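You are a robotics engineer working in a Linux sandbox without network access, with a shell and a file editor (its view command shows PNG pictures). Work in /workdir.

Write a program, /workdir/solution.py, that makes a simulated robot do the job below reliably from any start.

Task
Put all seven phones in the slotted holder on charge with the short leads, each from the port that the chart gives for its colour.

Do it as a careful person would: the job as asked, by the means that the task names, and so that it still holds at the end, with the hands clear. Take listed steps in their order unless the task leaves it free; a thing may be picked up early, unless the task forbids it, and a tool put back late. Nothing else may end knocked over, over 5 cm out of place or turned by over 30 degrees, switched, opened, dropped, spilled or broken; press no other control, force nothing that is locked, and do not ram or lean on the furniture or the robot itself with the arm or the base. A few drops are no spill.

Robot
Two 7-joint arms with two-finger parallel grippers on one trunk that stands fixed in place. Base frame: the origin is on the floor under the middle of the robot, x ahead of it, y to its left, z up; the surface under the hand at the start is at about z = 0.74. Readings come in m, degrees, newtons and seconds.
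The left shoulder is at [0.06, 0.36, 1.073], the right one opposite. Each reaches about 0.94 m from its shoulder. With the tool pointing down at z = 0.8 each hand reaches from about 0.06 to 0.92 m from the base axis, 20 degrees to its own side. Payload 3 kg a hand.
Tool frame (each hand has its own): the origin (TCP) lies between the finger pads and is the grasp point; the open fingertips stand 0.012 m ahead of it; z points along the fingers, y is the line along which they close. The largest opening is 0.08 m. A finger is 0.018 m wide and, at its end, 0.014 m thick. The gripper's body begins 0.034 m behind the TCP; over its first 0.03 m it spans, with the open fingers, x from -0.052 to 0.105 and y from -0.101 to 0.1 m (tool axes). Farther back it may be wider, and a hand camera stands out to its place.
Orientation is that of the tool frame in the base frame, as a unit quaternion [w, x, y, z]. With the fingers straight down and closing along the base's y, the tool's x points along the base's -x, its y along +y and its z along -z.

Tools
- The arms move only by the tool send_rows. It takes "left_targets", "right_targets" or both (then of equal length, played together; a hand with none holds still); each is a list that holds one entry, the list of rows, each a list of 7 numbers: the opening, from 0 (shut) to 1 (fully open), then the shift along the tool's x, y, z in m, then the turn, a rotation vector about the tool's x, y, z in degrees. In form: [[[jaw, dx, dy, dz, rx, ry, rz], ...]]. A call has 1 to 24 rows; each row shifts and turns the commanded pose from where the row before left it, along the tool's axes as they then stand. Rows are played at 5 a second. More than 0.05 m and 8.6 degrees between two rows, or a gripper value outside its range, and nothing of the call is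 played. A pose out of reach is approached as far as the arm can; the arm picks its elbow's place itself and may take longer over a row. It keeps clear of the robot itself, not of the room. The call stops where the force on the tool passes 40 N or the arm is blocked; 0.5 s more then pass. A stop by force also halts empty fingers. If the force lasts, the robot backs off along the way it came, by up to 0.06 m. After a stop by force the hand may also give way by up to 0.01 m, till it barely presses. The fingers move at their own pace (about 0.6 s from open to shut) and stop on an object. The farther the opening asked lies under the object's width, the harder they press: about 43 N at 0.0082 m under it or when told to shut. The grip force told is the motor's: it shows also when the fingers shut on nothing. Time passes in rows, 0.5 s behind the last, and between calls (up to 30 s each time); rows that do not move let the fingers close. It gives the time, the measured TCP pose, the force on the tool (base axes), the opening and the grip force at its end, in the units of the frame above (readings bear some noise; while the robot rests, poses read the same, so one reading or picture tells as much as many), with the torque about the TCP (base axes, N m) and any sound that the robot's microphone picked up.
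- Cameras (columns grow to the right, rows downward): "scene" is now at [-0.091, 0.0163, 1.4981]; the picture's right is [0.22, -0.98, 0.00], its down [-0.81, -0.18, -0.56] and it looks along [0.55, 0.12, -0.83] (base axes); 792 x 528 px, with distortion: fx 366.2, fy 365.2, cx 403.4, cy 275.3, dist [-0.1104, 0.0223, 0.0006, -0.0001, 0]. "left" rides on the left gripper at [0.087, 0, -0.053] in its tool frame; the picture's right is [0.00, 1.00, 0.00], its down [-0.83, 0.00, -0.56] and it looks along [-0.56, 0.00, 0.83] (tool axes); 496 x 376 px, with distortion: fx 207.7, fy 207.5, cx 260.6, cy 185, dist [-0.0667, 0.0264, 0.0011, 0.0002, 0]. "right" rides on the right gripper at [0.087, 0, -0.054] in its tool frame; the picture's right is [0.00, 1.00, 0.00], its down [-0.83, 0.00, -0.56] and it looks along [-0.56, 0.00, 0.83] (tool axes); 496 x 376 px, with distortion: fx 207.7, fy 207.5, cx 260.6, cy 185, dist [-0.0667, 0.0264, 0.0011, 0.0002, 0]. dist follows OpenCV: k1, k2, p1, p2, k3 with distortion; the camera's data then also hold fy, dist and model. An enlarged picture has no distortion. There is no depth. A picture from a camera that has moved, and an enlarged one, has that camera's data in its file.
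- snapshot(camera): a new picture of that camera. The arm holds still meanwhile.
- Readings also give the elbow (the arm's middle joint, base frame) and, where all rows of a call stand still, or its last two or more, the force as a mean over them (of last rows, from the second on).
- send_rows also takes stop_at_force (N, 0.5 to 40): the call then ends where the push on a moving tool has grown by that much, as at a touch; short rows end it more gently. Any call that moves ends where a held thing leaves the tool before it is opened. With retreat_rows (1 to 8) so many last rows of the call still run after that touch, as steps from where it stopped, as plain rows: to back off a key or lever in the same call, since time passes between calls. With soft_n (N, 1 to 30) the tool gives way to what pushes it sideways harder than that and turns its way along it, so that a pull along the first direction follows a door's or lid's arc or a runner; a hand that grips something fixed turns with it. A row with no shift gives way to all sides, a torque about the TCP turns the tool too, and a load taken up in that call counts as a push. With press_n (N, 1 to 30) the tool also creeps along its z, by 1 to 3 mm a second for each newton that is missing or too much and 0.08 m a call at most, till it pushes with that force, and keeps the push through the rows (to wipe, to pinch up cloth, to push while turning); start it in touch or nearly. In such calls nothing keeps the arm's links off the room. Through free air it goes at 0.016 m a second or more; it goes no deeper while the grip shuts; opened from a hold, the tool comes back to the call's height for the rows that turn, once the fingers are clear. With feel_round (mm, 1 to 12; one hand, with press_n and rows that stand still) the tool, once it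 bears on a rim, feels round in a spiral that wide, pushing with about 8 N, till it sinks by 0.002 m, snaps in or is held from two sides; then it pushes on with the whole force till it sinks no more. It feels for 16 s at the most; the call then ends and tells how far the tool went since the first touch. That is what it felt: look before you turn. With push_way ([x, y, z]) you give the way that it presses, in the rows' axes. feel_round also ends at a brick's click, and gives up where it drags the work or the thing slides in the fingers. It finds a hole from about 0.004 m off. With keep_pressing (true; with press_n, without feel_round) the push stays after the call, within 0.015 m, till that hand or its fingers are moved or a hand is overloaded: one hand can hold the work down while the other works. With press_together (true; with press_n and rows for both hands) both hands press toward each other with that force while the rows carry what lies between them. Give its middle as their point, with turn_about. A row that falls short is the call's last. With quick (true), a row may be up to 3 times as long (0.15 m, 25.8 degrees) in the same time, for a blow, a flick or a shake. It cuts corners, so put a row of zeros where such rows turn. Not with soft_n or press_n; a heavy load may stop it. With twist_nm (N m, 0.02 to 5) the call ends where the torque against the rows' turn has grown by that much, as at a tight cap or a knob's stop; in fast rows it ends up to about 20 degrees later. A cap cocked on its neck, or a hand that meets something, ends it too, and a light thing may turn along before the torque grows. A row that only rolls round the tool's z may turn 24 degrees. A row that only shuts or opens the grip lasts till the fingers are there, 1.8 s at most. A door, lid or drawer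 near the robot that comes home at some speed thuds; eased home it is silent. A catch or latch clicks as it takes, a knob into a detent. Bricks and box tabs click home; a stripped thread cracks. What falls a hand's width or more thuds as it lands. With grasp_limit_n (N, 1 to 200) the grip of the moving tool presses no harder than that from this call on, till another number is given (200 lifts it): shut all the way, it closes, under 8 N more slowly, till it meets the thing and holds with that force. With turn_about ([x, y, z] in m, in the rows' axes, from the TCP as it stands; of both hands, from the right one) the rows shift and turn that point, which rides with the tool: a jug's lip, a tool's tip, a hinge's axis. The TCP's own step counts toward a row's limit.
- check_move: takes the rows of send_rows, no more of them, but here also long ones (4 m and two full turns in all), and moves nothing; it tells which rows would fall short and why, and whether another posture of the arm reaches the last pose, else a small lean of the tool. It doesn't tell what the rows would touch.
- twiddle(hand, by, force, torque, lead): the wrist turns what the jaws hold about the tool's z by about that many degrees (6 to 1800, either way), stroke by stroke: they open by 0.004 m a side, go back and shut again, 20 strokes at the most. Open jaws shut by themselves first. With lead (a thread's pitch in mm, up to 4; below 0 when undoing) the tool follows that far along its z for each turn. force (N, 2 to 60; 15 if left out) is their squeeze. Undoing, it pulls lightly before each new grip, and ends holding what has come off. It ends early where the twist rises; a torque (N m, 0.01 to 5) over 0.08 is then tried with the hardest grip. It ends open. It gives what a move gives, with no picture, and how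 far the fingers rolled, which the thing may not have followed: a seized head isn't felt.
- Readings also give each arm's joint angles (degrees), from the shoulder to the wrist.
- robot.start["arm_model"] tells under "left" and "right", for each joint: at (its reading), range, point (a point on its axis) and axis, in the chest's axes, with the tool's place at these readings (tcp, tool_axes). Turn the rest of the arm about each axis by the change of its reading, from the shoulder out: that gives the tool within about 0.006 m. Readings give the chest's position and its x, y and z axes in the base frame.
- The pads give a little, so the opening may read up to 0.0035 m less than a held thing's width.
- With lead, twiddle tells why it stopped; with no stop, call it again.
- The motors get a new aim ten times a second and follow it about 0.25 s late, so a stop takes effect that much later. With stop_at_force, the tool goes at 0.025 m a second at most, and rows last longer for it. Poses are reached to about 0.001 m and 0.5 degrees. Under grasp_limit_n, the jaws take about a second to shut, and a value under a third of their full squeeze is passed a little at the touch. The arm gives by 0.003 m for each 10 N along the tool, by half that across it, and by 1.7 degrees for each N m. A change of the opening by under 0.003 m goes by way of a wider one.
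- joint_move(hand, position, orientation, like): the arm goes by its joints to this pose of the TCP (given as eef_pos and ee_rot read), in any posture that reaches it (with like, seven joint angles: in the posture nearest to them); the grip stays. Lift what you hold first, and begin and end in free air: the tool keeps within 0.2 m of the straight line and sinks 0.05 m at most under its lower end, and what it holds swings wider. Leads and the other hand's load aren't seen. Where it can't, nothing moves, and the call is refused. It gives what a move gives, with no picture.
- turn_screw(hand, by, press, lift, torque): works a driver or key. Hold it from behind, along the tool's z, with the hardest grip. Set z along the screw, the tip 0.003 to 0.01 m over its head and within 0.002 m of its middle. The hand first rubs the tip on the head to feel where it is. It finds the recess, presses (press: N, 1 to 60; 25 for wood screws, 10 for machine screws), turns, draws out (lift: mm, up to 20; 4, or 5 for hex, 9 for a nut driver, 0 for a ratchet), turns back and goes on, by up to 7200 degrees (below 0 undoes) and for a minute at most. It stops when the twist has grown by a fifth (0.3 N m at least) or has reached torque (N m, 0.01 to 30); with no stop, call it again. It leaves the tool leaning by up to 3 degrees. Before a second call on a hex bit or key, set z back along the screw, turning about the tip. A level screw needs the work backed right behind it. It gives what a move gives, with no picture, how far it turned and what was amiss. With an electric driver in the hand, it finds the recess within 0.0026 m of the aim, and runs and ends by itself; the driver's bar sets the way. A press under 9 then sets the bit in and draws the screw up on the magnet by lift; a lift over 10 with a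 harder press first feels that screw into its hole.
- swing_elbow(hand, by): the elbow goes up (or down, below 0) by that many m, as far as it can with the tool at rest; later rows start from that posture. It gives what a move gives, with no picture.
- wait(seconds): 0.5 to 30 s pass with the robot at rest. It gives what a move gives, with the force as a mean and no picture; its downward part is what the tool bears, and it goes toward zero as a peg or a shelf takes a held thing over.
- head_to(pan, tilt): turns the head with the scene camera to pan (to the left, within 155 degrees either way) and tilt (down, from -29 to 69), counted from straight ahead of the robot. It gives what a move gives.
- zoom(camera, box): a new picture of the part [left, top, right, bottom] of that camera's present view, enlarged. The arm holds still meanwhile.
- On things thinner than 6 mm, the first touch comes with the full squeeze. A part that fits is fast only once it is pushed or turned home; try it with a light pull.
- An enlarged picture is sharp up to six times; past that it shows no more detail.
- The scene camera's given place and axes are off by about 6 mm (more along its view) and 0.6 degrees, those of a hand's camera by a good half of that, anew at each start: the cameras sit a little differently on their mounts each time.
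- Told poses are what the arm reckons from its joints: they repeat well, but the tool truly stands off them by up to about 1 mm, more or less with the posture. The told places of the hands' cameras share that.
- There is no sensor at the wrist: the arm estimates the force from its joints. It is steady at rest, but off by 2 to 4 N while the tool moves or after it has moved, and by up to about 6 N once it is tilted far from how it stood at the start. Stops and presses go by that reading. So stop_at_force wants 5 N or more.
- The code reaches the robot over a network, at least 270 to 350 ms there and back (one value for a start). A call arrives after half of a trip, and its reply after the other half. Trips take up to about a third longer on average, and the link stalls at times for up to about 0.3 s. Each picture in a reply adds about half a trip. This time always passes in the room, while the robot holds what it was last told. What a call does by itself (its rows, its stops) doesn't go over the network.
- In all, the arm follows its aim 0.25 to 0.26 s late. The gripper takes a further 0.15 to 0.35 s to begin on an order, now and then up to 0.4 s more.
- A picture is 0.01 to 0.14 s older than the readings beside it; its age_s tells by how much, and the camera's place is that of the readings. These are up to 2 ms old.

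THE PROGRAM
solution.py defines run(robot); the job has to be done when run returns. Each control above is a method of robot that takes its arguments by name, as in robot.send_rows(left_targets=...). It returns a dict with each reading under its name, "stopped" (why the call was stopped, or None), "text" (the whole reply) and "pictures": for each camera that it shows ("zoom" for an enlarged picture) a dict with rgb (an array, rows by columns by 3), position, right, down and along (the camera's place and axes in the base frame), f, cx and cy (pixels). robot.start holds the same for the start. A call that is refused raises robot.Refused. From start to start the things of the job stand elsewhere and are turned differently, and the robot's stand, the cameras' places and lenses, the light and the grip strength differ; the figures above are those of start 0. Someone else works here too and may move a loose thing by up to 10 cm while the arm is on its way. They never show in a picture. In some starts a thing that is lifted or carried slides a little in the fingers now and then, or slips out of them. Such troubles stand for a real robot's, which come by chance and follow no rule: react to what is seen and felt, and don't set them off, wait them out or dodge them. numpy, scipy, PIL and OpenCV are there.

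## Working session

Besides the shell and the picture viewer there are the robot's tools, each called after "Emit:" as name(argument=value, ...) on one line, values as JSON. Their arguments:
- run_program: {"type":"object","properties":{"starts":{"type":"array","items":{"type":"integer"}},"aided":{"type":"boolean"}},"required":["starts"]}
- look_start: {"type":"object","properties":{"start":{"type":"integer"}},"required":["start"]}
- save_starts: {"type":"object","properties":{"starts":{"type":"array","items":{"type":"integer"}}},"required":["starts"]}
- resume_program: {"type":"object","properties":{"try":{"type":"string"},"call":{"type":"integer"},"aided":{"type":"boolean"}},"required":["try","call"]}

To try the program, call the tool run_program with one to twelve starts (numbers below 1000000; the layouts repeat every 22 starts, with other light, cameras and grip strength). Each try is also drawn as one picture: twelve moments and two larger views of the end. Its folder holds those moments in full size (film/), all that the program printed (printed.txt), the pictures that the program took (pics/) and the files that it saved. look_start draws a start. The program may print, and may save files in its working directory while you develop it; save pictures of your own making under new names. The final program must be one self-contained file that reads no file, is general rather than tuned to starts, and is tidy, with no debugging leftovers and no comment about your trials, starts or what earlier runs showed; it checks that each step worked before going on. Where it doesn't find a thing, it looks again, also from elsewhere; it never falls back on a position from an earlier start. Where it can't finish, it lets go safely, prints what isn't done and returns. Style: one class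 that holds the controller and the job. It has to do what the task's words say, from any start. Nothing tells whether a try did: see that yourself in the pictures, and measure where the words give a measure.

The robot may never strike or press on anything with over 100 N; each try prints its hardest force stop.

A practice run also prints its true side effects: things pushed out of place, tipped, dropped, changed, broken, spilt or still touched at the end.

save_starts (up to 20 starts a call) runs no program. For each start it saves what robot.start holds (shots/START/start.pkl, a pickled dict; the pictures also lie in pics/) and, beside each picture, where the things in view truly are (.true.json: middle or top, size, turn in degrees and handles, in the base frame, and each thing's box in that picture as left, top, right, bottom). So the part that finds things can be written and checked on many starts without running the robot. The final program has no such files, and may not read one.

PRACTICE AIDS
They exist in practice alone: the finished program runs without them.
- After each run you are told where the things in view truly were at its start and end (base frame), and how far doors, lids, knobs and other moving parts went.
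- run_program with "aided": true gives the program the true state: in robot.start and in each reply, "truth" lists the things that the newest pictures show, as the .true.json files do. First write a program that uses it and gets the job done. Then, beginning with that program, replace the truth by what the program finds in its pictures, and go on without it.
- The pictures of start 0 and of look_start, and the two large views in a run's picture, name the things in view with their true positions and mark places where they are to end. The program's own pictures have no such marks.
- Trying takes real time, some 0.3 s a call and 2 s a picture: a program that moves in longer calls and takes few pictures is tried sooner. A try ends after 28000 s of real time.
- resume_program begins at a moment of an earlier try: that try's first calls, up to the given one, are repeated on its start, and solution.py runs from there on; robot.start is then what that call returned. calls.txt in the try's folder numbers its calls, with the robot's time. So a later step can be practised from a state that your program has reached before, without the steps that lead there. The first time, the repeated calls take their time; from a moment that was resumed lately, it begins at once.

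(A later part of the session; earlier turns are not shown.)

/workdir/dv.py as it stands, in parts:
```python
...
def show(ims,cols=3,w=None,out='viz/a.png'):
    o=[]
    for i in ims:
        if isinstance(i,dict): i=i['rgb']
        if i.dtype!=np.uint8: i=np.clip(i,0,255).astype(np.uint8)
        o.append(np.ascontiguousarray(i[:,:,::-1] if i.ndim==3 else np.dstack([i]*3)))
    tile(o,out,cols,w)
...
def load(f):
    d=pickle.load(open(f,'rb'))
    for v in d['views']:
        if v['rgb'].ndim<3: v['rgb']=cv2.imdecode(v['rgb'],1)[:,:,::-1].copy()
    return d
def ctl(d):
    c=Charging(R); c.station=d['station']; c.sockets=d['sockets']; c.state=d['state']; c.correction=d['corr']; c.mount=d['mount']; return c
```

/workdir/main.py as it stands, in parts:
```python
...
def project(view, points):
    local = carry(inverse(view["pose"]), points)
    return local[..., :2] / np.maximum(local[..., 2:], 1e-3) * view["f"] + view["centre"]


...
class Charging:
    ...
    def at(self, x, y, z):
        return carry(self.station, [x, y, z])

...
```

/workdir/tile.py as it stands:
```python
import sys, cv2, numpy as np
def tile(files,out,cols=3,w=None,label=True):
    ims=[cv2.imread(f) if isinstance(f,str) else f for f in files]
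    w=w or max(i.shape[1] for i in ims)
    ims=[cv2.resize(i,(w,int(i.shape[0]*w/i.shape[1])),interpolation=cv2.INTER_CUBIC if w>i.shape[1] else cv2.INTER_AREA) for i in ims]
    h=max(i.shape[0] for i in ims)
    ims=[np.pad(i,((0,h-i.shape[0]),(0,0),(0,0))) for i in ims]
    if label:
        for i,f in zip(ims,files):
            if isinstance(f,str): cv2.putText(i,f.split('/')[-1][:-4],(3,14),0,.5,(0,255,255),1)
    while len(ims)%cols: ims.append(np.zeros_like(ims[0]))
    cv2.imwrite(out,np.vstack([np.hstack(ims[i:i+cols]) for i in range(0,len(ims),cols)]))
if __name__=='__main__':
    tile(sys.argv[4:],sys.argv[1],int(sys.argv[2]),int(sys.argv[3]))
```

Emit:
run_program(starts=[22,23,25,26,28,29,32,35,40,41,53,55])

```text
start 22: the program ran to its end; ended at 1129 s after 627 calls; force stops 0; side effects: none; picture: runs/026_start22/film.png
truly, at the start (base frame, m): short lead middle [0.355, 0.024, 0.742]; wide plug middle [0.347, 0.21, 0.744], turned 91.0 degrees; slim plug middle [0.363, -0.16, 0.743], turned 94.0 degrees; short lead middle [0.385, 0.09, 0.742]; wide plug middle [0.393, 0.276, 0.744], turned 86.0 degrees; slim plug middle [0.376, -0.093, 0.743], turned 88.0 degrees; short lead middle [0.402, 0.028, 0.742]; wide plug middle [0.407, 0.214, 0.744], turned 87.0 degrees; slim plug middle [0.396, -0.156, 0.743], turned 89.0 degrees; short lead middle [0.433, 0.086, 0.742]; wide plug middle [0.433, 0.272, 0.744], turned 88.0 degrees; slim plug middle [0.433, -0.098, 0.743], turned 93.0 degrees; short lead middle [0.458, 0.042, 0.742]; wide plug middle [0.458, 0.228, 0.744], turned 88.0 degrees; slim plug middle [0.458, -0.142, 0.743], turned 93.0 degrees; short lead middle [0.483, 0.086, 0.742]
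truly, at the end (base frame, m): short lead middle [0.653, 0.186, 0.873]; wide plug middle [0.568, 0.179, 0.812], turned -90.0 degrees; slim plug middle [0.635, 0.141, 0.89], turned 90.0 degrees; short lead middle [0.61, 0.135, 0.865]; wide plug middle [0.568, 0.141, 0.812], turned -90.0 degrees; slim plug middle [0.635, 0.065, 0.89], turned 92.0 degrees; short lead middle [0.609, 0.185, 0.885]; wide plug middle [0.568, 0.103, 0.812], turned -90.0 degrees; slim plug middle [0.635, 0.179, 0.89], turned 90.0 degrees; short lead middle [0.604, 0.06, 0.86]; wide plug middle [0.568, 0.065, 0.812], turned -90.0 degrees; slim plug middle [0.635, -0.008, 0.891], turned 92.0 degrees; short lead middle [0.604, 0.093, 0.883]; wide plug middle [0.568, 0.027, 0.812], turned -89.0 degrees; slim plug middle [0.634, 0.103, 0.89], turned 91.0 degrees; short lead middle [0.636, 0.013, 0.908]
real time 2473

start 23: the program ran to its end; ended at 1504 s after 787 calls; force stops 0; side effects: none; picture: runs/026_start23/film.png
truly, at the start (base frame, m): short lead middle [0.346, 0.062, 0.743]; wide plug middle [0.349, 0.242, 0.744], turned 116.0 degrees; slim plug middle [0.376, -0.117, 0.743], turned -14.0 degrees; short lead middle [0.382, 0.148, 0.743]; wide plug middle [0.371, 0.333, 0.744], turned 99.0 degrees; slim plug middle [0.387, -0.035, 0.743], turned 88.0 degrees; short lead middle [0.366, 0.083, 0.744]; wide plug middle [0.342, 0.256, 0.752], turned 149.0 degrees; slim plug middle [0.336, -0.096, 0.743], turned 50.0 degrees; short lead middle [0.42, 0.138, 0.742]; wide plug middle [0.409, 0.324, 0.744], turned 94.0 degrees; slim plug middle [0.431, -0.045, 0.743], turned 125.0 degrees; short lead middle [0.458, 0.092, 0.742]; wide plug middle [0.458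, 0.278, 0.744], turned 88.0 degrees; slim plug middle [0.458, -0.092, 0.743], turned 93.0 degrees; short lead middle [0.501, 0.148, 0.742]
truly, at the end (base frame, m): short lead middle [0.586, 0.136, 0.856]; wide plug middle [0.568, 0.077, 0.812], turned -90.0 degrees; slim plug middle [0.634, 0.154, 0.89], turned 91.0 degrees; short lead middle [0.601, 0.171, 0.866]; wide plug middle [0.568, 0.191, 0.812], turned -90.0 degrees; slim plug middle [0.634, 0.117, 0.89], turned 91.0 degrees; short lead middle [0.636, 0.239, 0.879]; wide plug middle [0.568, 0.228, 0.812], turned -90.0 degrees; slim plug middle [0.634, 0.191, 0.89], turned 90.0 degrees; short lead middle [0.617, 0.239, 0.877]; wide plug middle [0.568, 0.153, 0.812], turned -89.0 degrees; slim plug middle [0.635, 0.229, 0.89], turned 91.0 degrees; short lead middle [0.616, 0.109, 0.865]; wide plug middle [0.568, 0.115, 0.812], turned -89.0 degrees; slim plug middle [0.635, 0.04, 0.89], turned 92.0 degrees; short lead middle [0.603, 0.063, 0.863]
Trouble: it found no way there; nothing moved.
Trouble: the hanging wide plug could not be taken.
real time 2972

start 25: the program ran to its end; ended at 1561 s after 837 calls; force stops 0; side effects: none; picture: runs/026_start25/film.png
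truly, at the start (base frame, m): short lead middle [0.39, -0.052, 0.742]; wide plug middle [0.386, 0.134, 0.744], turned 90.0 degrees; slim plug middle [0.394, -0.236, 0.743], turned 92.0 degrees; short lead middle [0.421, -0.015, 0.742]; wide plug middle [0.421, 0.171, 0.744], turned 88.0 degrees; slim plug middle [0.421, -0.198, 0.743], turned 94.0 degrees; short lead middle [0.442, -0.083, 0.742]; wide plug middle [0.451, 0.103, 0.744], turned 93.0 degrees; slim plug middle [0.432, -0.266, 0.743], turned 87.0 degrees; short lead middle [0.466, -0.013, 0.742]; wide plug middle [0.46, 0.173, 0.744], turned 88.0 degrees; slim plug middle [0.472, -0.196, 0.743], turned 92.0 degrees; short lead middle [0.51, -0.073, 0.742]; wide plug middle [0.506, 0.113, 0.744], turned 90.0 degrees; slim plug middle [0.515, -0.257, 0.743], turned 92.0 degrees; short lead middle [0.563, -0.002, 0.742]
truly, at the end (base frame, m): short lead middle [0.705, 0.078, 0.871]; wide plug middle [0.618, 0.079, 0.812], turned -90.0 degrees; slim plug middle [0.684, 0.041, 0.89], turned 90.0 degrees; short lead middle [0.696, 0.008, 0.858]; wide plug middle [0.618, 0.041, 0.812], turned -90.0 degrees; slim plug middle [0.685, -0.035, 0.89], turned 90.0 degrees; short lead middle [0.659, 0.087, 0.888]; wide plug middle [0.618, 0.003, 0.812], turned -90.0 degrees; slim plug middle [0.684, 0.079, 0.89], turned 90.0 degrees; short lead middle [0.656, -0.04, 0.862]; wide plug middle [0.618, -0.035, 0.812], turned -90.0 degrees; slim plug middle [0.684, -0.109, 0.89], turned 91.0 degrees; short lead middle [0.657, 0.009, 0.887]; wide plug middle [0.618, -0.073, 0.812], turned -90.0 degrees; slim plug middle [0.684, 0.003, 0.89], turned 90.0 degrees; short lead middle [0.686, -0.088, 0.905]
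Trouble: a move ended early: stopped in row 18 (left hand): the held thing left the tool; the commanded pose is now the measured one.
Trouble: the hanging slim plug could not be taken.
real time 2828

start 26: the program ran to its end; ended at 1276 s after 659 calls; force stops 0; side effects: none; picture: runs/026_start26/film.png
truly, at the start (base frame, m): short lead middle [0.345, 0.073, 0.742]; wide plug middle [0.344, 0.259, 0.744], turned 89.0 degrees; slim plug middle [0.346, -0.111, 0.743], turned 91.0 degrees; short lead middle [0.383, 0.086, 0.742]; wide plug middle [0.383, 0.272, 0.744], turned 88.0 degrees; slim plug middle [0.383, -0.098, 0.743], turned 93.0 degrees; short lead middle [0.408, 0.042, 0.742]; wide plug middle [0.408, 0.228, 0.744], turned 88.0 degrees; slim plug middle [0.408, -0.142, 0.743], turned 93.0 degrees; short lead middle [0.444, 0.1, 0.742]; wide plug middle [0.446, 0.285, 0.744], turned 88.0 degrees; slim plug middle [0.442, -0.084, 0.743], turned 116.0 degrees; short lead middle [0.463, 0.015, 0.742]; wide plug middle [0.457, 0.2, 0.744], turned 94.0 degrees; slim plug middle [0.474, -0.169, 0.743], turned 92.0 degrees; short lead middle [0.483, 0.086, 0.742]
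truly, at the end (base frame, m): short lead middle [0.65, 0.184, 0.877]; wide plug middle [0.568, 0.179, 0.812], turned -90.0 degrees; slim plug middle [0.635, 0.141, 0.89], turned 91.0 degrees; short lead middle [0.622, 0.134, 0.874]; wide plug middle [0.568, 0.141, 0.812], turned -90.0 degrees; slim plug middle [0.634, 0.065, 0.89], turned 91.0 degrees; short lead middle [0.599, 0.159, 0.874]; wide plug middle [0.568, 0.103, 0.812], turned -90.0 degrees; slim plug middle [0.635, 0.179, 0.89], turned 91.0 degrees; short lead middle [0.603, 0.058, 0.861]; wide plug middle [0.568, 0.065, 0.812], turned -90.0 degrees; slim plug middle [0.635, -0.01, 0.891], turned 92.0 degrees; short lead middle [0.607, 0.109, 0.887]; wide plug middle [0.568, 0.027, 0.812], turned -90.0 degrees; slim plug middle [0.635, 0.103, 0.89], turned 90.0 degrees; short lead middle [0.636, 0.012, 0.908]
real time 2506

start 28: the program ran to its end; ended at 1151 s after 632 calls; force stops 0; side effects: none; picture: runs/026_start28/film.png
truly, at the start (base frame, m): short lead middle [0.449, -0.002, 0.742]; wide plug middle [0.455, 0.184, 0.744], turned 86.0 degrees; slim plug middle [0.443, -0.185, 0.743], turned 89.0 degrees; short lead middle [0.483, -0.014, 0.742]; wide plug middle [0.483, 0.172, 0.744], turned 88.0 degrees; slim plug middle [0.483, -0.198, 0.743], turned 93.0 degrees; short lead middle [0.497, -0.064, 0.742]; wide plug middle [0.495, 0.122, 0.744], turned 89.0 degrees; slim plug middle [0.5, -0.248, 0.743], turned 92.0 degrees; short lead middle [0.533, -0.014, 0.742]; wide plug middle [0.533, 0.172, 0.744], turned 88.0 degrees; slim plug middle [0.533, -0.198, 0.743], turned 93.0 degrees; short lead middle [0.549, -0.078, 0.742]; wide plug middle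 [0.548, 0.108, 0.744], turned 88.0 degrees; slim plug middle [0.55, -0.262, 0.743], turned 91.0 degrees; short lead middle [0.574, 0.0, 0.742]
truly, at the end (base frame, m): short lead middle [0.75, 0.084, 0.881]; wide plug middle [0.668, 0.079, 0.812], turned -90.0 degrees; slim plug middle [0.734, 0.041, 0.89], turned 90.0 degrees; short lead middle [0.722, 0.035, 0.875]; wide plug middle [0.668, 0.041, 0.812], turned -90.0 degrees; slim plug middle [0.734, -0.035, 0.89], turned 92.0 degrees; short lead middle [0.719, 0.088, 0.882]; wide plug middle [0.668, 0.003, 0.812], turned -90.0 degrees; slim plug middle [0.735, 0.079, 0.89], turned 90.0 degrees; short lead middle [0.696, 0.005, 0.879]; wide plug middle [0.668, -0.073, 0.812], turned -90.0 degrees; slim plug middle [0.735, 0.004, 0.89], turned 91.0 degrees; short lead middle [0.721, -0.041, 0.86]; wide plug middle [0.668, -0.035, 0.812], turned -89.0 degrees; slim plug middle [0.734, -0.111, 0.89], turned 91.0 degrees; short lead middle [0.702, -0.1, 0.863]
real time 2421

start 29: the program ran to its end; ended at 1316 s after 716 calls; force stops 0; side effects: none; picture: runs/026_start29/film.png
truly, at the start (base frame, m): short lead middle [0.344, 0.039, 0.742]; wide plug middle [0.354, 0.225, 0.744], turned 85.0 degrees; slim plug middle [0.334, -0.144, 0.743], turned 88.0 degrees; short lead middle [0.383, 0.086, 0.742]; wide plug middle [0.383, 0.272, 0.744], turned 88.0 degrees; slim plug middle [0.383, -0.098, 0.743], turned 93.0 degrees; short lead middle [0.407, 0.022, 0.742]; wide plug middle [0.406, 0.208, 0.744], turned 88.0 degrees; slim plug middle [0.408, -0.162, 0.743], turned 91.0 degrees; short lead middle [0.425, 0.088, 0.742]; wide plug middle [0.422, 0.274, 0.744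], turned 89.0 degrees; slim plug middle [0.427, -0.096, 0.743], turned 92.0 degrees; short lead middle [0.456, 0.039, 0.742]; wide plug middle [0.454, 0.225, 0.744], turned 89.0 degrees; slim plug middle [0.458, -0.145, 0.743], turned 92.0 degrees; short lead middle [0.483, 0.086, 0.742]
truly, at the end (base frame, m): short lead middle [0.649, 0.189, 0.878]; wide plug middle [0.568, 0.179, 0.812], turned -90.0 degrees; slim plug middle [0.635, 0.141, 0.89], turned 90.0 degrees; short lead middle [0.614, 0.135, 0.863]; wide plug middle [0.568, 0.141, 0.812], turned -90.0 degrees; slim plug middle [0.634, 0.066, 0.89], turned 93.0 degrees; short lead middle [0.601, 0.162, 0.881]; wide plug middle [0.568, 0.103, 0.812], turned -90.0 degrees; slim plug middle [0.635, 0.179, 0.89], turned 91.0 degrees; short lead middle [0.622, 0.062, 0.86]; wide plug middle [0.568, 0.065, 0.812], turned -90.0 degrees; slim plug middle [0.634, -0.01, 0.89], turned 91.0 degrees; short lead middle [0.605, 0.108, 0.89]; wide plug middle [0.568, 0.027, 0.812], turned -90.0 degrees; slim plug middle [0.634, 0.103, 0.89], turned 90.0 degrees; short lead middle [0.626, -0.029, 0.86]
Trouble: it found no way there; nothing moved.
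Trouble: a move ended early: stopped in row 6 (right hand): the held thing left the tool; the commanded pose is now the measured one.
Trouble: the slim plug has slid in the fingers.
Trouble: a move ended early: stopped in row 14 (right hand): the held thing left the tool; the commanded pose is now the measured one.
real time 2610

start 32: the program ran to its end; ended at 1164 s after 616 calls; force stops 0; side effects: none; picture: runs/026_start32/film.png
truly, at the start (base frame, m): short lead middle [0.491, -0.055, 0.742]; wide plug middle [0.486, 0.131, 0.744], turned 90.0 degrees; slim plug middle [0.495, -0.238, 0.743], turned 92.0 degrees; short lead middle [0.527, -0.004, 0.742]; wide plug middle [0.521, 0.182, 0.744], turned 90.0 degrees; slim plug middle [0.533, -0.187, 0.743], turned 93.0 degrees; short lead middle [0.564, -0.066, 0.742]; wide plug middle [0.555, 0.119, 0.744], turned 91.0 degrees; slim plug middle [0.574, -0.25, 0.743], turned 94.0 degrees; short lead middle [0.574, -0.009, 0.742]; wide plug middle [0.564, 0.177, 0.744], turned 91.0 degrees; slim plug middle [0.584, -0.193, 0.743], turned 94.0 degrees; short lead middle [0.608, -0.058, 0.742]; wide plug middle [0.608, 0.128, 0.744], turned 88.0 degrees; slim plug middle [0.608, -0.242, 0.743], turned 93.0 degrees; short lead middle [0.633, -0.014, 0.742]
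truly, at the end (base frame, m): short lead middle [0.805, 0.083, 0.881]; wide plug middle [0.718, 0.079, 0.812], turned -89.0 degrees; slim plug middle [0.785, 0.041, 0.89], turned 90.0 degrees; short lead middle [0.764, 0.035, 0.864]; wide plug middle [0.718, 0.041, 0.812], turned -90.0 degrees; slim plug middle [0.784, -0.035, 0.89], turned 92.0 degrees; short lead middle [0.753, -0.04, 0.86]; wide plug middle [0.718, -0.035, 0.812], turned -90.0 degrees; slim plug middle [0.785, -0.108, 0.89], turned 92.0 degrees; short lead middle [0.751, 0.089, 0.896]; wide plug middle [0.718, 0.003, 0.812], turned -89.0 degrees; slim plug middle [0.785, 0.079, 0.89], turned 91.0 degrees; short lead middle [0.748, -0.008, 0.865]; wide plug middle [0.718, -0.073, 0.812], turned -90.0 degrees; slim plug middle [0.785, 0.004, 0.89], turned 91.0 degrees; short lead middle [0.768, -0.089, 0.872]
Trouble: a move ended early: stopped in row 16 (right hand): the held thing left the tool; the commanded pose is now the measured one.
real time 2430

start 35: the program ran to its end; ended at 1120 s after 603 calls; force stops 0; side effects: none; picture: runs/026_start35/film.png
truly, at the start (base frame, m): short lead middle [0.486, 0.063, 0.742]; wide plug middle [0.486, 0.248, 0.744], turned 88.0 degrees; slim plug middle [0.486, -0.121, 0.743], turned 91.0 degrees; short lead middle [0.52, 0.074, 0.742]; wide plug middle [0.519, 0.26, 0.744], turned 89.0 degrees; slim plug middle [0.521, -0.11, 0.743], turned 91.0 degrees; short lead middle [0.556, 0.031, 0.742]; wide plug middle [0.558, 0.217, 0.744], turned 88.0 degrees; slim plug middle [0.554, -0.153, 0.743], turned 91.0 degrees; short lead middle [0.582, 0.1, 0.742]; wide plug middle [0.578, 0.285, 0.744], turned 90.0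 degrees; slim plug middle [0.586, -0.084, 0.743], turned 92.0 degrees; short lead middle [0.606, 0.036, 0.742]; wide plug middle [0.598, 0.222, 0.744], turned 91.0 degrees; slim plug middle [0.615, -0.147, 0.743], turned 94.0 degrees; short lead middle [0.633, 0.086, 0.742]
truly, at the end (base frame, m): short lead middle [0.801, 0.184, 0.878]; wide plug middle [0.718, 0.179, 0.812], turned -90.0 degrees; slim plug middle [0.785, 0.141, 0.89], turned 90.0 degrees; short lead middle [0.786, 0.14, 0.913]; wide plug middle [0.718, 0.141, 0.812], turned -90.0 degrees; slim plug middle [0.783, 0.065, 0.89], turned 90.0 degrees; short lead middle [0.747, 0.157, 0.873]; wide plug middle [0.718, 0.103, 0.812], turned -90.0 degrees; slim plug middle [0.785, 0.179, 0.89], turned 91.0 degrees; short lead middle [0.761, 0.048, 0.859]; wide plug middle [0.718, 0.065, 0.812], turned -90.0 degrees; slim plug middle [0.785, -0.011, 0.89], turned 91.0 degrees; short lead middle [0.76, 0.094, 0.89]; wide plug middle [0.718, 0.027, 0.812], turned -90.0 degrees; slim plug middle [0.784, 0.102, 0.89], turned 91.0 degrees; short lead middle [0.746, 0.008, 0.872]
real time 2400

start 40: the program ran to its end; ended at 1130 s after 614 calls; force stops 0; side effects: none; picture: runs/026_start40/film.png
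truly, at the start (base frame, m): short lead middle [0.459, 0.011, 0.742]; wide plug middle [0.45, 0.196, 0.744], turned 91.0 degrees; slim plug middle [0.468, -0.173, 0.743], turned 94.0 degrees; short lead middle [0.484, 0.098, 0.742]; wide plug middle [0.492, 0.284, 0.744], turned 86.0 degrees; slim plug middle [0.476, -0.085, 0.743], turned 89.0 degrees; short lead middle [0.508, 0.042, 0.742]; wide plug middle [0.508, 0.228, 0.744], turned 88.0 degrees; slim plug middle [0.508, -0.142, 0.743], turned 93.0 degrees; short lead middle [0.533, 0.086, 0.742]; wide plug middle [0.533, 0.272, 0.744], turned 88.0 degrees; slim plug middle [0.533, -0.098, 0.743], turned 93.0 degrees; short lead middle [0.547, 0.016, 0.742]; wide plug middle [0.549, 0.202, 0.744], turned 88.0 degrees; slim plug middle [0.545, -0.167, 0.743], turned 90.0 degrees; short lead middle [0.609, 0.093, 0.742]
truly, at the end (base frame, m): short lead middle [0.753, 0.187, 0.875]; wide plug middle [0.668, 0.179, 0.812], turned -90.0 degrees; slim plug middle [0.734, 0.141, 0.89], turned 90.0 degrees; short lead middle [0.711, 0.133, 0.863]; wide plug middle [0.668, 0.141, 0.812], turned -90.0 degrees; slim plug middle [0.735, 0.066, 0.89], turned 91.0 degrees; short lead middle [0.707, 0.175, 0.885]; wide plug middle [0.668, 0.103, 0.812], turned -90.0 degrees; slim plug middle [0.735, 0.18, 0.89], turned 91.0 degrees; short lead middle [0.737, 0.066, 0.91]; wide plug middle [0.668, 0.065, 0.812], turned -90.0 degrees; slim plug middle [0.735, -0.011, 0.89], turned 91.0 degrees; short lead middle [0.709, 0.11, 0.895]; wide plug middle [0.667, 0.027, 0.812], turned -90.0 degrees; slim plug middle [0.734, 0.104, 0.89], turned 91.0 degrees; short lead middle [0.732, 0.012, 0.911]
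real time 2351

start 41: the program ran to its end; ended at 1130 s after 618 calls; force stops 0; side effects: none; picture: runs/026_start41/film.png
truly, at the start (base frame, m): short lead middle [0.464, 0.032, 0.742]; wide plug middle [0.461, 0.218, 0.744], turned 89.0 degrees; slim plug middle [0.468, -0.151, 0.743], turned 92.0 degrees; short lead middle [0.483, 0.086, 0.742]; wide plug middle [0.483, 0.272, 0.744], turned 88.0 degrees; slim plug middle [0.483, -0.098, 0.743], turned 93.0 degrees; short lead middle [0.509, 0.027, 0.742]; wide plug middle [0.498, 0.213, 0.744], turned 92.0 degrees; slim plug middle [0.52, -0.157, 0.743], turned 94.0 degrees; short lead middle [0.533, 0.086, 0.742]; wide plug middle [0.533, 0.272, 0.744], turned 88.0 degrees; slim plug middle [0.533, -0.098, 0.743], turned 93.0 degrees; short lead middle [0.552, 0.02, 0.742]; wide plug middle [0.555, 0.206, 0.744], turned 87.0 degrees; slim plug middle [0.549, -0.163, 0.743], turned 90.0 degrees; short lead middle [0.625, 0.095, 0.743]
truly, at the end (base frame, m): short lead middle [0.751, 0.184, 0.882]; wide plug middle [0.668, 0.179, 0.812], turned -90.0 degrees; slim plug middle [0.735, 0.141, 0.89], turned 90.0 degrees; short lead middle [0.721, 0.135, 0.861]; wide plug middle [0.668, 0.141, 0.812], turned -90.0 degrees; slim plug middle [0.734, 0.065, 0.89], turned 91.0 degrees; short lead middle [0.718, 0.187, 0.881]; wide plug middle [0.668, 0.103, 0.812], turned -90.0 degrees; slim plug middle [0.735, 0.179, 0.89], turned 91.0 degrees; short lead middle [0.714, 0.047, 0.858]; wide plug middle [0.668, 0.065, 0.812], turned -91.0 degrees; slim plug middle [0.734, -0.01, 0.89], turned 91.0 degrees; short lead middle [0.686, 0.101, 0.881]; wide plug middle [0.668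, 0.027, 0.812], turned -90.0 degrees; slim plug middle [0.734, 0.104, 0.89], turned 91.0 degrees; short lead middle [0.742, 0.012, 0.9]
real time 2340

start 53: the program ran to its end; ended at 1152 s after 637 calls; force stops 0; side effects: none; picture: runs/026_start53/film.png
truly, at the start (base frame, m): short lead middle [0.439, -0.02, 0.742]; wide plug middle [0.438, 0.166, 0.744], turned 88.0 degrees; slim plug middle [0.44, -0.204, 0.743], turned 91.0 degrees; short lead middle [0.483, -0.014, 0.742]; wide plug middle [0.483, 0.172, 0.744], turned 88.0 degrees; slim plug middle [0.483, -0.198, 0.743], turned 93.0 degrees; short lead middle [0.508, -0.058, 0.742]; wide plug middle [0.508, 0.128, 0.744], turned 88.0 degrees; slim plug middle [0.508, -0.242, 0.743], turned 93.0 degrees; short lead middle [0.54, -0.007, 0.742]; wide plug middle [0.544, 0.179, 0.744], turned 87.0 degrees; slim plug middle [0.536, -0.19, 0.743], turned 90.0 degrees; short lead middle [0.558, -0.058, 0.742]; wide plug middle [0.558, 0.128, 0.744], turned 88.0 degrees; slim plug middle [0.558, -0.242, 0.743], turned 93.0 degrees; short lead middle [0.583, -0.014, 0.742]
truly, at the end (base frame, m): short lead middle [0.755, 0.082, 0.878]; wide plug middle [0.668, 0.079, 0.812], turned -90.0 degrees; slim plug middle [0.735, 0.041, 0.89], turned 90.0 degrees; short lead middle [0.709, 0.026, 0.859]; wide plug middle [0.668, 0.041, 0.812], turned -90.0 degrees; slim plug middle [0.735, -0.034, 0.89], turned 91.0 degrees; short lead middle [0.716, 0.09, 0.884]; wide plug middle [0.668, 0.003, 0.812], turned -90.0 degrees; slim plug middle [0.734, 0.08, 0.89], turned 90.0 degrees; short lead middle [0.724, -0.041, 0.875]; wide plug middle [0.668, -0.035, 0.812], turned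 -90.0 degrees; slim plug middle [0.735, -0.111, 0.89], turned 91.0 degrees; short lead middle [0.686, -0.004, 0.879]; wide plug middle [0.668, -0.073, 0.812], turned -90.0 degrees; slim plug middle [0.734, 0.003, 0.89], turned 90.0 degrees; short lead middle [0.711, -0.103, 0.883]
Trouble: a move ended early: stopped in row 9 (right hand): the held thing left the tool; the commanded pose is now the measured one.
real time 2470

start 55: the program ran to its end; ended at 1324 s after 733 calls; force stops 0; side effects: none; picture: runs/026_start55/film.png
truly, at the start (base frame, m): short lead middle [0.343, -0.018, 0.742]; wide plug middle [0.341, 0.168, 0.744], turned 89.0 degrees; slim plug middle [0.346, -0.202, 0.743], turned 92.0 degrees; short lead middle [0.383, -0.014, 0.742]; wide plug middle [0.383, 0.172, 0.744], turned 88.0 degrees; slim plug middle [0.383, -0.198, 0.743], turned 50.0 degrees; short lead middle [0.398, -0.086, 0.742]; wide plug middle [0.41, 0.1, 0.744], turned 85.0 degrees; slim plug middle [0.386, -0.269, 0.743], turned 65.0 degrees; short lead middle [0.424, -0.026, 0.742]; wide plug middle [0.428, 0.159, 0.744], turned 87.0 degrees; slim plug middle [0.42, -0.21, 0.743], turned 92.0 degrees; short lead middle [0.454, -0.076, 0.742]; wide plug middle [0.459, 0.11, 0.744], turned 85.0 degrees; slim plug middle [0.448, -0.26, 0.743], turned 98.0 degrees; short lead middle [0.476, -0.005, 0.742]
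truly, at the end (base frame, m): short lead middle [0.654, 0.082, 0.871]; wide plug middle [0.568, 0.079, 0.812], turned -90.0 degrees; slim plug middle [0.635, 0.041, 0.89], turned 91.0 degrees; short lead middle [0.622, 0.035, 0.874]; wide plug middle [0.568, 0.041, 0.812], turned -90.0 degrees; slim plug middle [0.635, -0.035, 0.89], turned 93.0 degrees; short lead middle [0.607, 0.08, 0.887]; wide plug middle [0.568, 0.003, 0.812], turned -90.0 degrees; slim plug middle [0.635, 0.08, 0.89], turned 91.0 degrees; short lead middle [0.606, -0.059, 0.863]; wide plug middle [0.568, -0.035, 0.812], turned -89.0 degrees; slim plug middle [0.635, -0.111, 0.89], turned 91.0 degrees; short lead middle [0.603, -0.007, 0.866]; wide plug middle [0.568, -0.073, 0.812], turned -89.0 degrees; slim plug middle [0.634, 0.003, 0.89], turned 91.0 degrees; short lead middle [0.613, -0.096, 0.879]
Trouble: a move ended early: stopped in row 18 (left hand): the held thing left the tool; the commanded pose is now the measured one.
Trouble: a move ended early: stopped in row 10 (left hand): the held thing left the tool; the commanded pose is now the measured one.
Trouble: a move ended early: stopped in row 18 (left hand): the held thing left the tool; the commanded pose is now the measured one.
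real time 2692
```

```bash
cd /workdir; cp main.py keep_026.py; python3 - <<'E'
from dv import *
ims=[]
for f in sorted(glob.glob('runs/026_start*/k*_end.pkl')):
    d=load(f); v=d['views'][0]; c=ctl(d)
    px=project(v,[c.at(x,y,z) for x,z in((-.03,-.06),(.15,.2)) for y in(-.19,.19)]); lo=np.maximum(px.min(0),0).astype(int); hi=px.max(0).astype(int)
    im=cv2.resize(v['rgb'][lo[1]:hi[1],lo[0]:hi[0]],(500,440),interpolation=cv2.INTER_CUBIC); cv2.putText(im,f[9:17],(4,14),0,.5,(255,255,0),1,cv2.LINE_AA); ims.append(im)
show(ims,4,450)
E
grep -c "touch.*True\|felt.*True" runs/026_start*/log.txt; grep -h "open?" runs/026_start*/log.txt | cut -c1-110 | awk '{m=0; for(i=6;i<=NF;i++){v=$i; sub(/\*/,"",v); if(v>m)m=v}; print m}' | sort -n | tail -4
```

```text
runs/026_start22/log.txt:14
runs/026_start23/log.txt:14
runs/026_start25/log.txt:14
runs/026_start26/log.txt:14
runs/026_start28/log.txt:14
runs/026_start29/log.txt:14
runs/026_start32/log.txt:14
runs/026_start35/log.txt:14
runs/026_start40/log.txt:14
runs/026_start41/log.txt:14
runs/026_start53/log.txt:14
runs/026_start55/log.txt:14
0.65
0.67
0.70
0.70
```

View /workdir/viz/a.png

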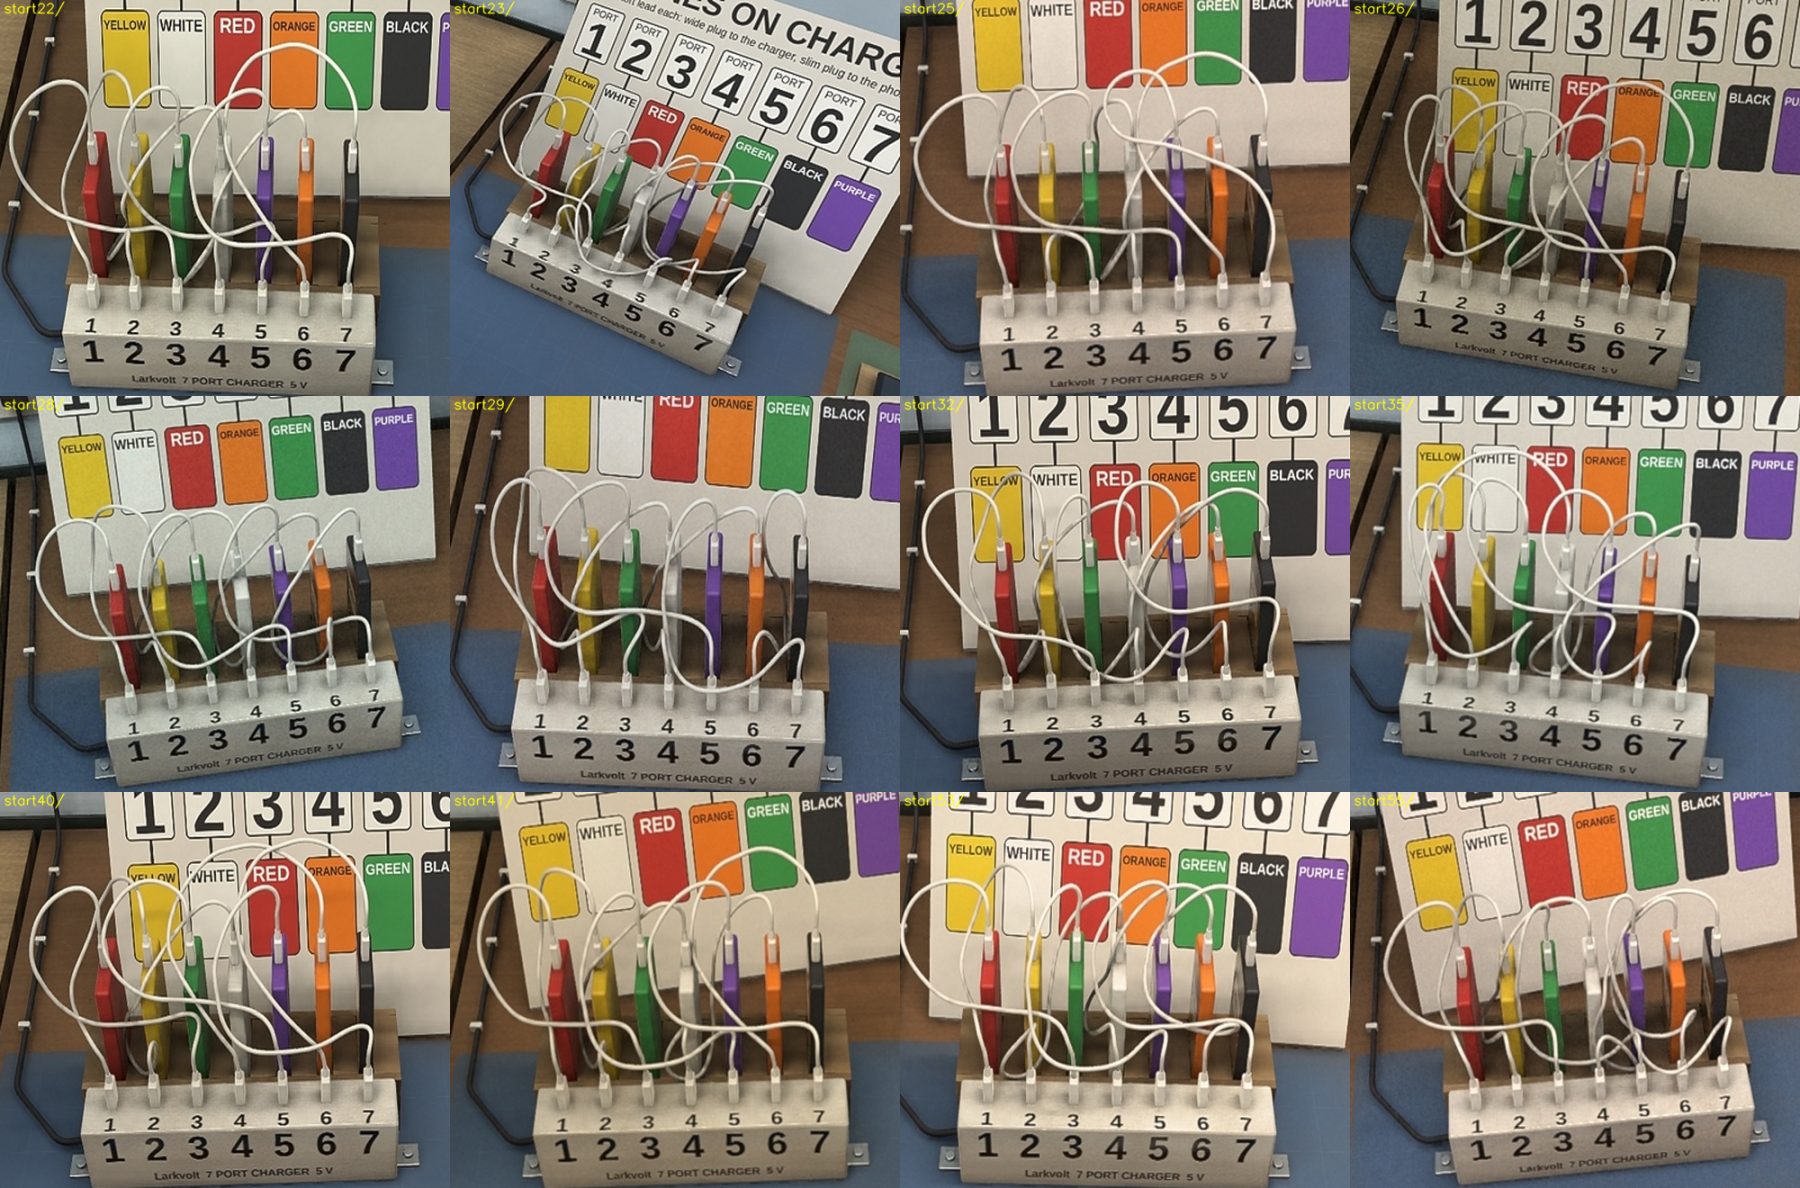

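```bash
cd /workdir; for s in 23 25; do echo "=== $s"; grep -v "truth\|slots\|open?" runs/026_start$s/log.txt | grep -B14 -A8 "TROUBLE" | cut -c1-170; done
```

```text
=== 23
  129 #64   hang right slim 0.79 [92. 85. 61.] [-5.5 -3.2  7.4] tilt [13.  2.] twist 8 
  136 #68   hang right slim 0.79 [91. 86. 60.] [-5.6 -3.2  7.6] tilt [13.  2.] twist 9 
  136 #68   grip cost 16 True room 0.036 strain 0.55
  145 #71   taken 0.0056 lean 49 True
  145 #71 step 1 [] {'l': ('wide', True), 'r': ('slim', True)}
  152 #73   bring right 0.68 1
  156 #78   inspect right slim 0.96 [ 1.1 -0.7 -0. ] tilt -1
  162 #80   touch right slim [-0.3  0.  -0. ] True
  164 #81   felt [-0.5  1.1 -0.5] False [0.0, 0.5, 15.6] 
  172 #85 step 1 ['slim'] {'l': ('wide', True)}
  179 #87   bring left 0.79 stages 4
  181 #89   refused left [483.6 228.7 907.6] 0.50
  183 #91   refused left [491.1 228.7 897.6] 0.84
  184 #93   refused left [498.6 228.7 887.6] 2.00
  184 #93 TROUBLE advance it found no way there; nothing moved
  193 #99 step 1 ['slim'] {'l': ('wide', True)}
  196 #100   bring left 0.32 stages 1
  199 #101   bring left 0.80 stages 4
  203 #103   like off [-7.  0.  7.  0.  2. -0. -2.]
  209 #109   inspect left wide 0.71 [ 0.4 -0.4  0.4] tilt 0
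  214 #111   touch left wide [-0.   0.1  3.9] False
  217 #112   felt [-0.5 -0.   0.9] True [1.9, -0.6, 1.9] it sank and bears again, or is held from
  234 #123 step 2 [] {}
--
  826 #425   grip cost 87 False room 0.031 strain 2.00
  826 #425   shift holder [0.076, 110.0] cost 60
  841 #431   hang left wide 0.77 [91. 58. 85.] [1.8 7.6 6.8] tilt [-19. -28.] twist -1 
  847 #435   hang left wide 0.77 [91. 56. 85.] [1.7 7.6 7.1] tilt [-19. -28.] twist 0 
  847 #435   grip cost 26 True room -0.008 strain 2.00
  847 #435   shift holder [0.015, 0.0] cost 48
  857 #440   hang left wide 0.76 [88. 55. 87.] [-5.6  2.7 16.3] tilt [-18. -28.] twist -1 
  863 #444   hang left wide 0.76 [88. 56. 86.] [-5.4  2.7 16.1] tilt [-18. -28.] twist 0 
  863 #444   grip cost 26 True room 0.000 strain 2.00
  863 #444   shift holder [0.013, 0.0] cost 48
  873 #449   hang left wide 0.64 [88. 28. 81.] [-18.8  -1.3  30.3] tilt [-17. -27.] twist 3 
  879 #453   hang left wide 0.65 [88. 28. 82.] [-18.9  -1.3  30.3] tilt [-17. -27.] twist 3 
  879 #453   grip cost 25 True room 0.012 strain 2.00
  879 #453   shift holder [0.005, 0.0] cost 47
  912 #466 TROUBLE advance the hanging wide plug could not be taken
  920 #473 step 5 [] {}
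  920 #476 choose 1.87 {'lw': 1.91, 'ls': 1.72, 'rw': 1.72, 'rs': 1.91}
  920 #476 pick left wide [-218 -5 3.6] head 48 pitch -2 roll 0
  939 #482   fit 0.89 top 0.94 [-218 -6 7.4] head 44 pitch -4 roll 5 crowd 0.00
  944 #485   gripped 0.015 [ 0.4 -0.2 -0.1] lean -0 yaw 0
  946 #486 step 5 [] {'l': ('wide', False)}
  956 #492   hang right slim 0.90 [86. 93. 94.] [ 15.1 -36.8  29. ] tilt [22. 41.] twist 70 
  962 #496   hang right slim 0.90 [86. 93. 93.] [ 15.1 -36.9  29.1] tilt [22. 41.] twist 68 
=== 25
 1069 #566   touch left wide [ 0.6 -0.2  2.9] False
 1072 #567   felt [-0.  -0.2 -0.4] True [-0.2, 1.0, -0.5] it sank and bears again, or is held from
 1090 #578 step 7 [] {}
 1090 #581 choose 1.93 {'lw': 1.71, 'ls': 1.4, 'rw': 1.4, 'rs': 1.71}
 1090 #581 pick left wide [-87 162 8.3] head 96 pitch -0 roll -43
 1106 #586   fit 0.98 top 0.99 [-83 162 3.5] head 97 pitch 1 roll 1 crowd 0.00
 1111 #589   gripped 0.0151 [ 0.1  0.8 -0.2] lean 7 yaw 16
 1114 #590 step 7 [] {'l': ('wide', False)}
 1124 #596   hang right slim 0.62 [73. 50. 83.] [18.2  3.2  7.2] tilt [3. 0.] twist -6 
 1130 #600   hang right slim 0.79 [77. 81. 85.] [6.2 0.6 2.3] tilt [2. 0.] twist -7 
 1135 #604   hang right slim 0.79 [76. 81. 85.] [6.2 0.6 2.2] tilt [2. 0.] twist -7 
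 1135 #604   grip cost 6 True room 0.022 strain 0.39
 1144 #607   taken 0.0061 lean 49 True
 1144 #607 step 7 [] {'l': ('wide', False), 'r': ('slim', True)}
 1148 #608 TROUBLE advance a move ended early: stopped in row 18 (left hand): the held thing left the tool; the commanded pose is now the measured one
 1153 #614 HEARD ['heard: thud']
 1162 #617 step 7 [] {}
 1162 #620 choose 1.56 {'lw': 1.71, 'ls': 1.4, 'rw': 1.4, 'rs': 1.71}
 1162 #620 pick left slim [-119 -125 3.3] head 60 pitch 0 roll -1
 1181 #626   fit 0.55 top 0.97 [-113 -130 5.5] head 58 pitch 3 roll 40 crowd 0.00
 1187 #629   gripped 0.0061 [-0.2  0.2  0.3] lean -0 yaw 0
 1189 #630 step 7 [] {'l': ('slim', False)}
 1199 #636   hang right wide 0.58 [48. 69. 76.] [23.9 14.8 19.2] tilt [15. 10.] twist -36 
--
 1255 #668   grip cost 47 True room -0.054 strain 2.00
 1255 #668   shift holder [0.02, 40.0] cost 30
 1265 #673   hang left slim 0.67 [71. 55. 84.] [-0.2 -9.7  3.8] tilt [ 19. -10.] twist 18 
 1271 #677   hang left slim 0.76 [83. 63. 87.] [-0.1 -9.9  3.6] tilt [ 21. -12.] twist 5 
 1271 #677   grip cost 25 True room 0.019 strain 0.96
 1271 #677   shift holder [0.015, 0.0] cost 25
 1281 #682   hang left slim 0.74 [82. 81. 75.] [-7.8 -7.   9.3] tilt [ 22. -15.] twist 2 
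 1286 #686   hang left slim 0.73 [81. 81. 75.] [-7.8 -7.   9.3] tilt [ 22. -15.] twist 2 
 1286 #686   grip cost 27 True room 0.017 strain 2.00
 1286 #686   shift holder [0.016, 0.0] cost 27
 1296 #691   hang left slim 0.79 [81. 77. 85.] [-16.2  -2.6  21.8] tilt [ 22. -13.] twist 5 
 1301 #695   hang left slim 0.75 [78. 80. 80.] [-15.9  -2.7  21.4] tilt [ 22. -16.] twist 3 
 1301 #695   grip cost 28 True room 0.029 strain 2.00
 1301 #695   shift holder [0.012, 0.0] cost 28
 1322 #702 TROUBLE advance the hanging slim plug could not be taken
 1331 #709 step 7 [] {}
 1331 #712 choose 1.75 {'lw': 1.71, 'ls': 1.4, 'rw': 1.4, 'rs': 1.71}
 1331 #712 pick left wide [-180 -176 8.3] head -7 pitch -1 roll -37
 1353 #718   fit 0.98 top 0.99 [-178 -179 7.5] head -6 pitch 0 roll -37 crowd 0.00
 1358 #721   gripped 0.0076 [0.  0.  0.2] lean -0 yaw -0
 1360 #722 step 7 [] {'l': ('wide', False)}
 1371 #728   hang right slim 0.75 [94. 46. 92.] [-18.5  23.1  18.3] tilt [-11.  25.] twist 36 
 1377 #732   hang right slim 0.75 [94. 46. 92.] [-18.5  23.1  18.2] tilt [-11.  25.] twist 37 
```

```bash
cd /workdir; for s in 29 55 32 53; do echo "=== $s"; grep -v "truth\|slots\|open?" runs/026_start$s/log.txt | grep -B5 -A3 "TROUBLE" | cut -c1-150; done
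```

```text
=== 29
  167 #88 step 1 ['slim'] {'l': ('wide', True)}
  172 #89   like off [-12.   0.  12.   0.  -1.  -0.   1.]
  175 #90   bring left 0.81 stages 4
  180 #92   like off [ 2. -6. -1.  2. 11. -5. -8.]
  180 #93   refused left [491.5 178.4 897.6] 1.06
  180 #93 TROUBLE advance it found no way there; nothing moved
  188 #99 step 1 ['slim'] {'l': ('wide', True)}
  192 #101   bring left 0.83 stages 5
  204 #110   inspect left wide 0.70 [-4.  -0.5 -1.4] tilt -5
--
  304 #163   hang left wide 0.65 [81. 70. 43.] [ 5.9  3.5 -3.4] tilt [ 6. -5.] twist 15 
  304 #163   grip cost 15 True room 0.009 strain 0.57
  312 #166   taken 0.007 lean 49 True
  312 #166 step 2 [] {'r': ('slim', True), 'l': ('wide', True)}
  315 #168 HEARD ['heard: thud']
  318 #168 TROUBLE advance a move ended early: stopped in row 6 (right hand): the held thing left the tool; the commanded pose is now the measured one
  323 #173 step 2 [] {'l': ('wide', True)}
  332 #179   hang right slim 0.74 [81. 67. 78.] [-10.5  -1.7  18. ] tilt [10. 39.] twist 38 
  338 #183   hang right slim 0.75 [81. 67. 78.] [-10.6  -1.8  18.2] tilt [10. 39.] twist 38 
--
  655 #353   grip cost 17 True room 0.007 strain 0.58
  664 #356   taken 0.007 lean 49 True
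  664 #356 step 4 [] {'r': ('slim', True), 'l': ('wide', True)}
  670 #358   bring right 0.77 stages 4
  679 #366   inspect right slim 0.89 [ 1.   0.2 -2.4] tilt -24
  679 #366 TROUBLE advance the slim plug has slid in the fingers
  692 #375 step 4 [] {'r': ('slim', False), 'l': ('wide', True)}
  692 #376 HEARD ['heard: thud']
  696 #376 TROUBLE advance a move ended early: stopped in row 14 (right hand): the held thing left the tool; the commanded pose is now the measured on
  702 #381 step 4 [] {'l': ('wide', True)}
  711 #387   hang right slim 0.81 [92. 69. 85.] [ -6.2 -13.3  19.3] tilt [-6. 25.] twist 18 
  717 #391   hang right slim 0.81 [92. 68. 87.] [ -6.2 -13.3  19.3] tilt [-6. 25.] twist 18 
=== 55
  763 #419   hang left wide 0.79 [91. 86. 70.] [ 4.1  1.8 -0.5] tilt [ 2. -1.] twist 4 B
  763 #419   grip cost 4 True room 0.015 strain 0.37
  772 #422   taken 0.007 lean 49 True
  772 #422 step 5 [] {'r': ('slim', False), 'l': ('wide', True)}
  772 #423 HEARD ['heard: thud']
  776 #423 TROUBLE advance a move ended early: stopped in row 18 (left hand): the held thing left the tool; the commanded pose is now the measured one
  784 #429 step 5 [] {'r': ('slim', False)}
  794 #435   hang left wide 0.72 [70. 73. 79.] [10.8  7.4 -3.1] tilt [7. 2.] twist -4 
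  800 #439   hang left wide 0.72 [69. 75. 78.] [10.8  7.4 -3.1] tilt [7. 2.] twist -4 
  800 #439   grip cost 9 True room 0.023 strain 0.51
  808 #442   taken 0.0073 lean 50 True
  808 #442 step 5 [] {'r': ('slim', False), 'l': ('wide', True)}
  811 #443 TROUBLE advance a move ended early: stopped in row 10 (left hand): the held thing left the tool; the commanded pose is now the measured one
  818 #449 step 5 [] {'r': ('slim', False)}
  828 #455   hang left wide 0.68 [66. 65. 80.] [11.8  3.5 -3.4] tilt [5. 1.] twist 1 
  834 #459   hang left wide 0.70 [67. 68. 79.] [11.8  3.5 -3.5] tilt [6. 1.] twist -4 
--
 1161 #639   hang left wide 0.83 [97. 86. 73.] [ 5.9  1.9 -0.1] tilt [ 2. -1.] twist 5 B
 1161 #639   grip cost 5 True room 0.013 strain 0.37
 1169 #642   taken 0.007 lean 49 True
 1169 #642 step 7 [] {'r': ('slim', False), 'l': ('wide', True)}
 1169 #643 HEARD ['heard: thud']
 1173 #643 TROUBLE advance a move ended early: stopped in row 18 (left hand): the held thing left the tool; the commanded pose is now the measured one
 1180 #649 step 7 [] {'r': ('slim', False)}
 1191 #655   hang left wide 0.72 [85. 70. 72.] [11.6  7.6  0.2] tilt [-10.  -3.] twist 2 
 1196 #659   hang left wide 0.70 [85. 67. 72.] [11.6  7.6  0.3] tilt [-10.  -4.] twist 2 
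=== 32
  565 #296   hang right slim 0.82 [81. 90. 87.] [-4.6 -9.2  0.3] tilt [ 0. -2.] twist -9 
  565 #296   grip cost 6 True room 0.027 strain 0.26
  573 #299   taken 0.0053 lean 50 True
  573 #299 step 4 [] {'l': ('wide', False), 'r': ('slim', True)}
  573 #300 HEARD ['heard: thud']
  577 #300 TROUBLE advance a move ended early: stopped in row 16 (right hand): the held thing left the tool; the commanded pose is now the measured on
  584 #306 step 4 [] {'l': ('wide', False)}
  594 #312   hang right slim 0.78 [88. 85. 74.] [-3.1  0.5  1.4] tilt [-7.  1.] twist 12 
  600 #316   hang right slim 0.78 [88. 85. 72.] [-3.1  0.5  1.4] tilt [-7.  1.] twist 12 
=== 53
  523 #284   hang right slim 0.84 [77. 94. 84.] [ -4.7 -10.    4.1] tilt [ 0. -2.] twist -8 
  528 #288   hang right slim 0.83 [76. 93. 83.] [ -4.7 -10.    4.1] tilt [ 0. -2.] twist -8 
  528 #288   grip cost 5 True room 0.029 strain 0.31
  536 #291   taken 0.0054 lean 50 True
  536 #291 step 4 [] {'l': ('wide', False), 'r': ('slim', True)}
  538 #292 TROUBLE advance a move ended early: stopped in row 9 (right hand): the held thing left the tool; the commanded pose is now the measured one
  546 #298 step 4 [] {'l': ('wide', False)}
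  555 #304   hang right slim 0.79 [67. 92. 82.] [ 2.9 -0.5  2.2] tilt [ 1. -1.] twist -7 
  561 #308   hang right slim 0.79 [67. 93. 82.] [ 2.9 -0.5  2.2] tilt [ 1. -0.] twist -7 
```

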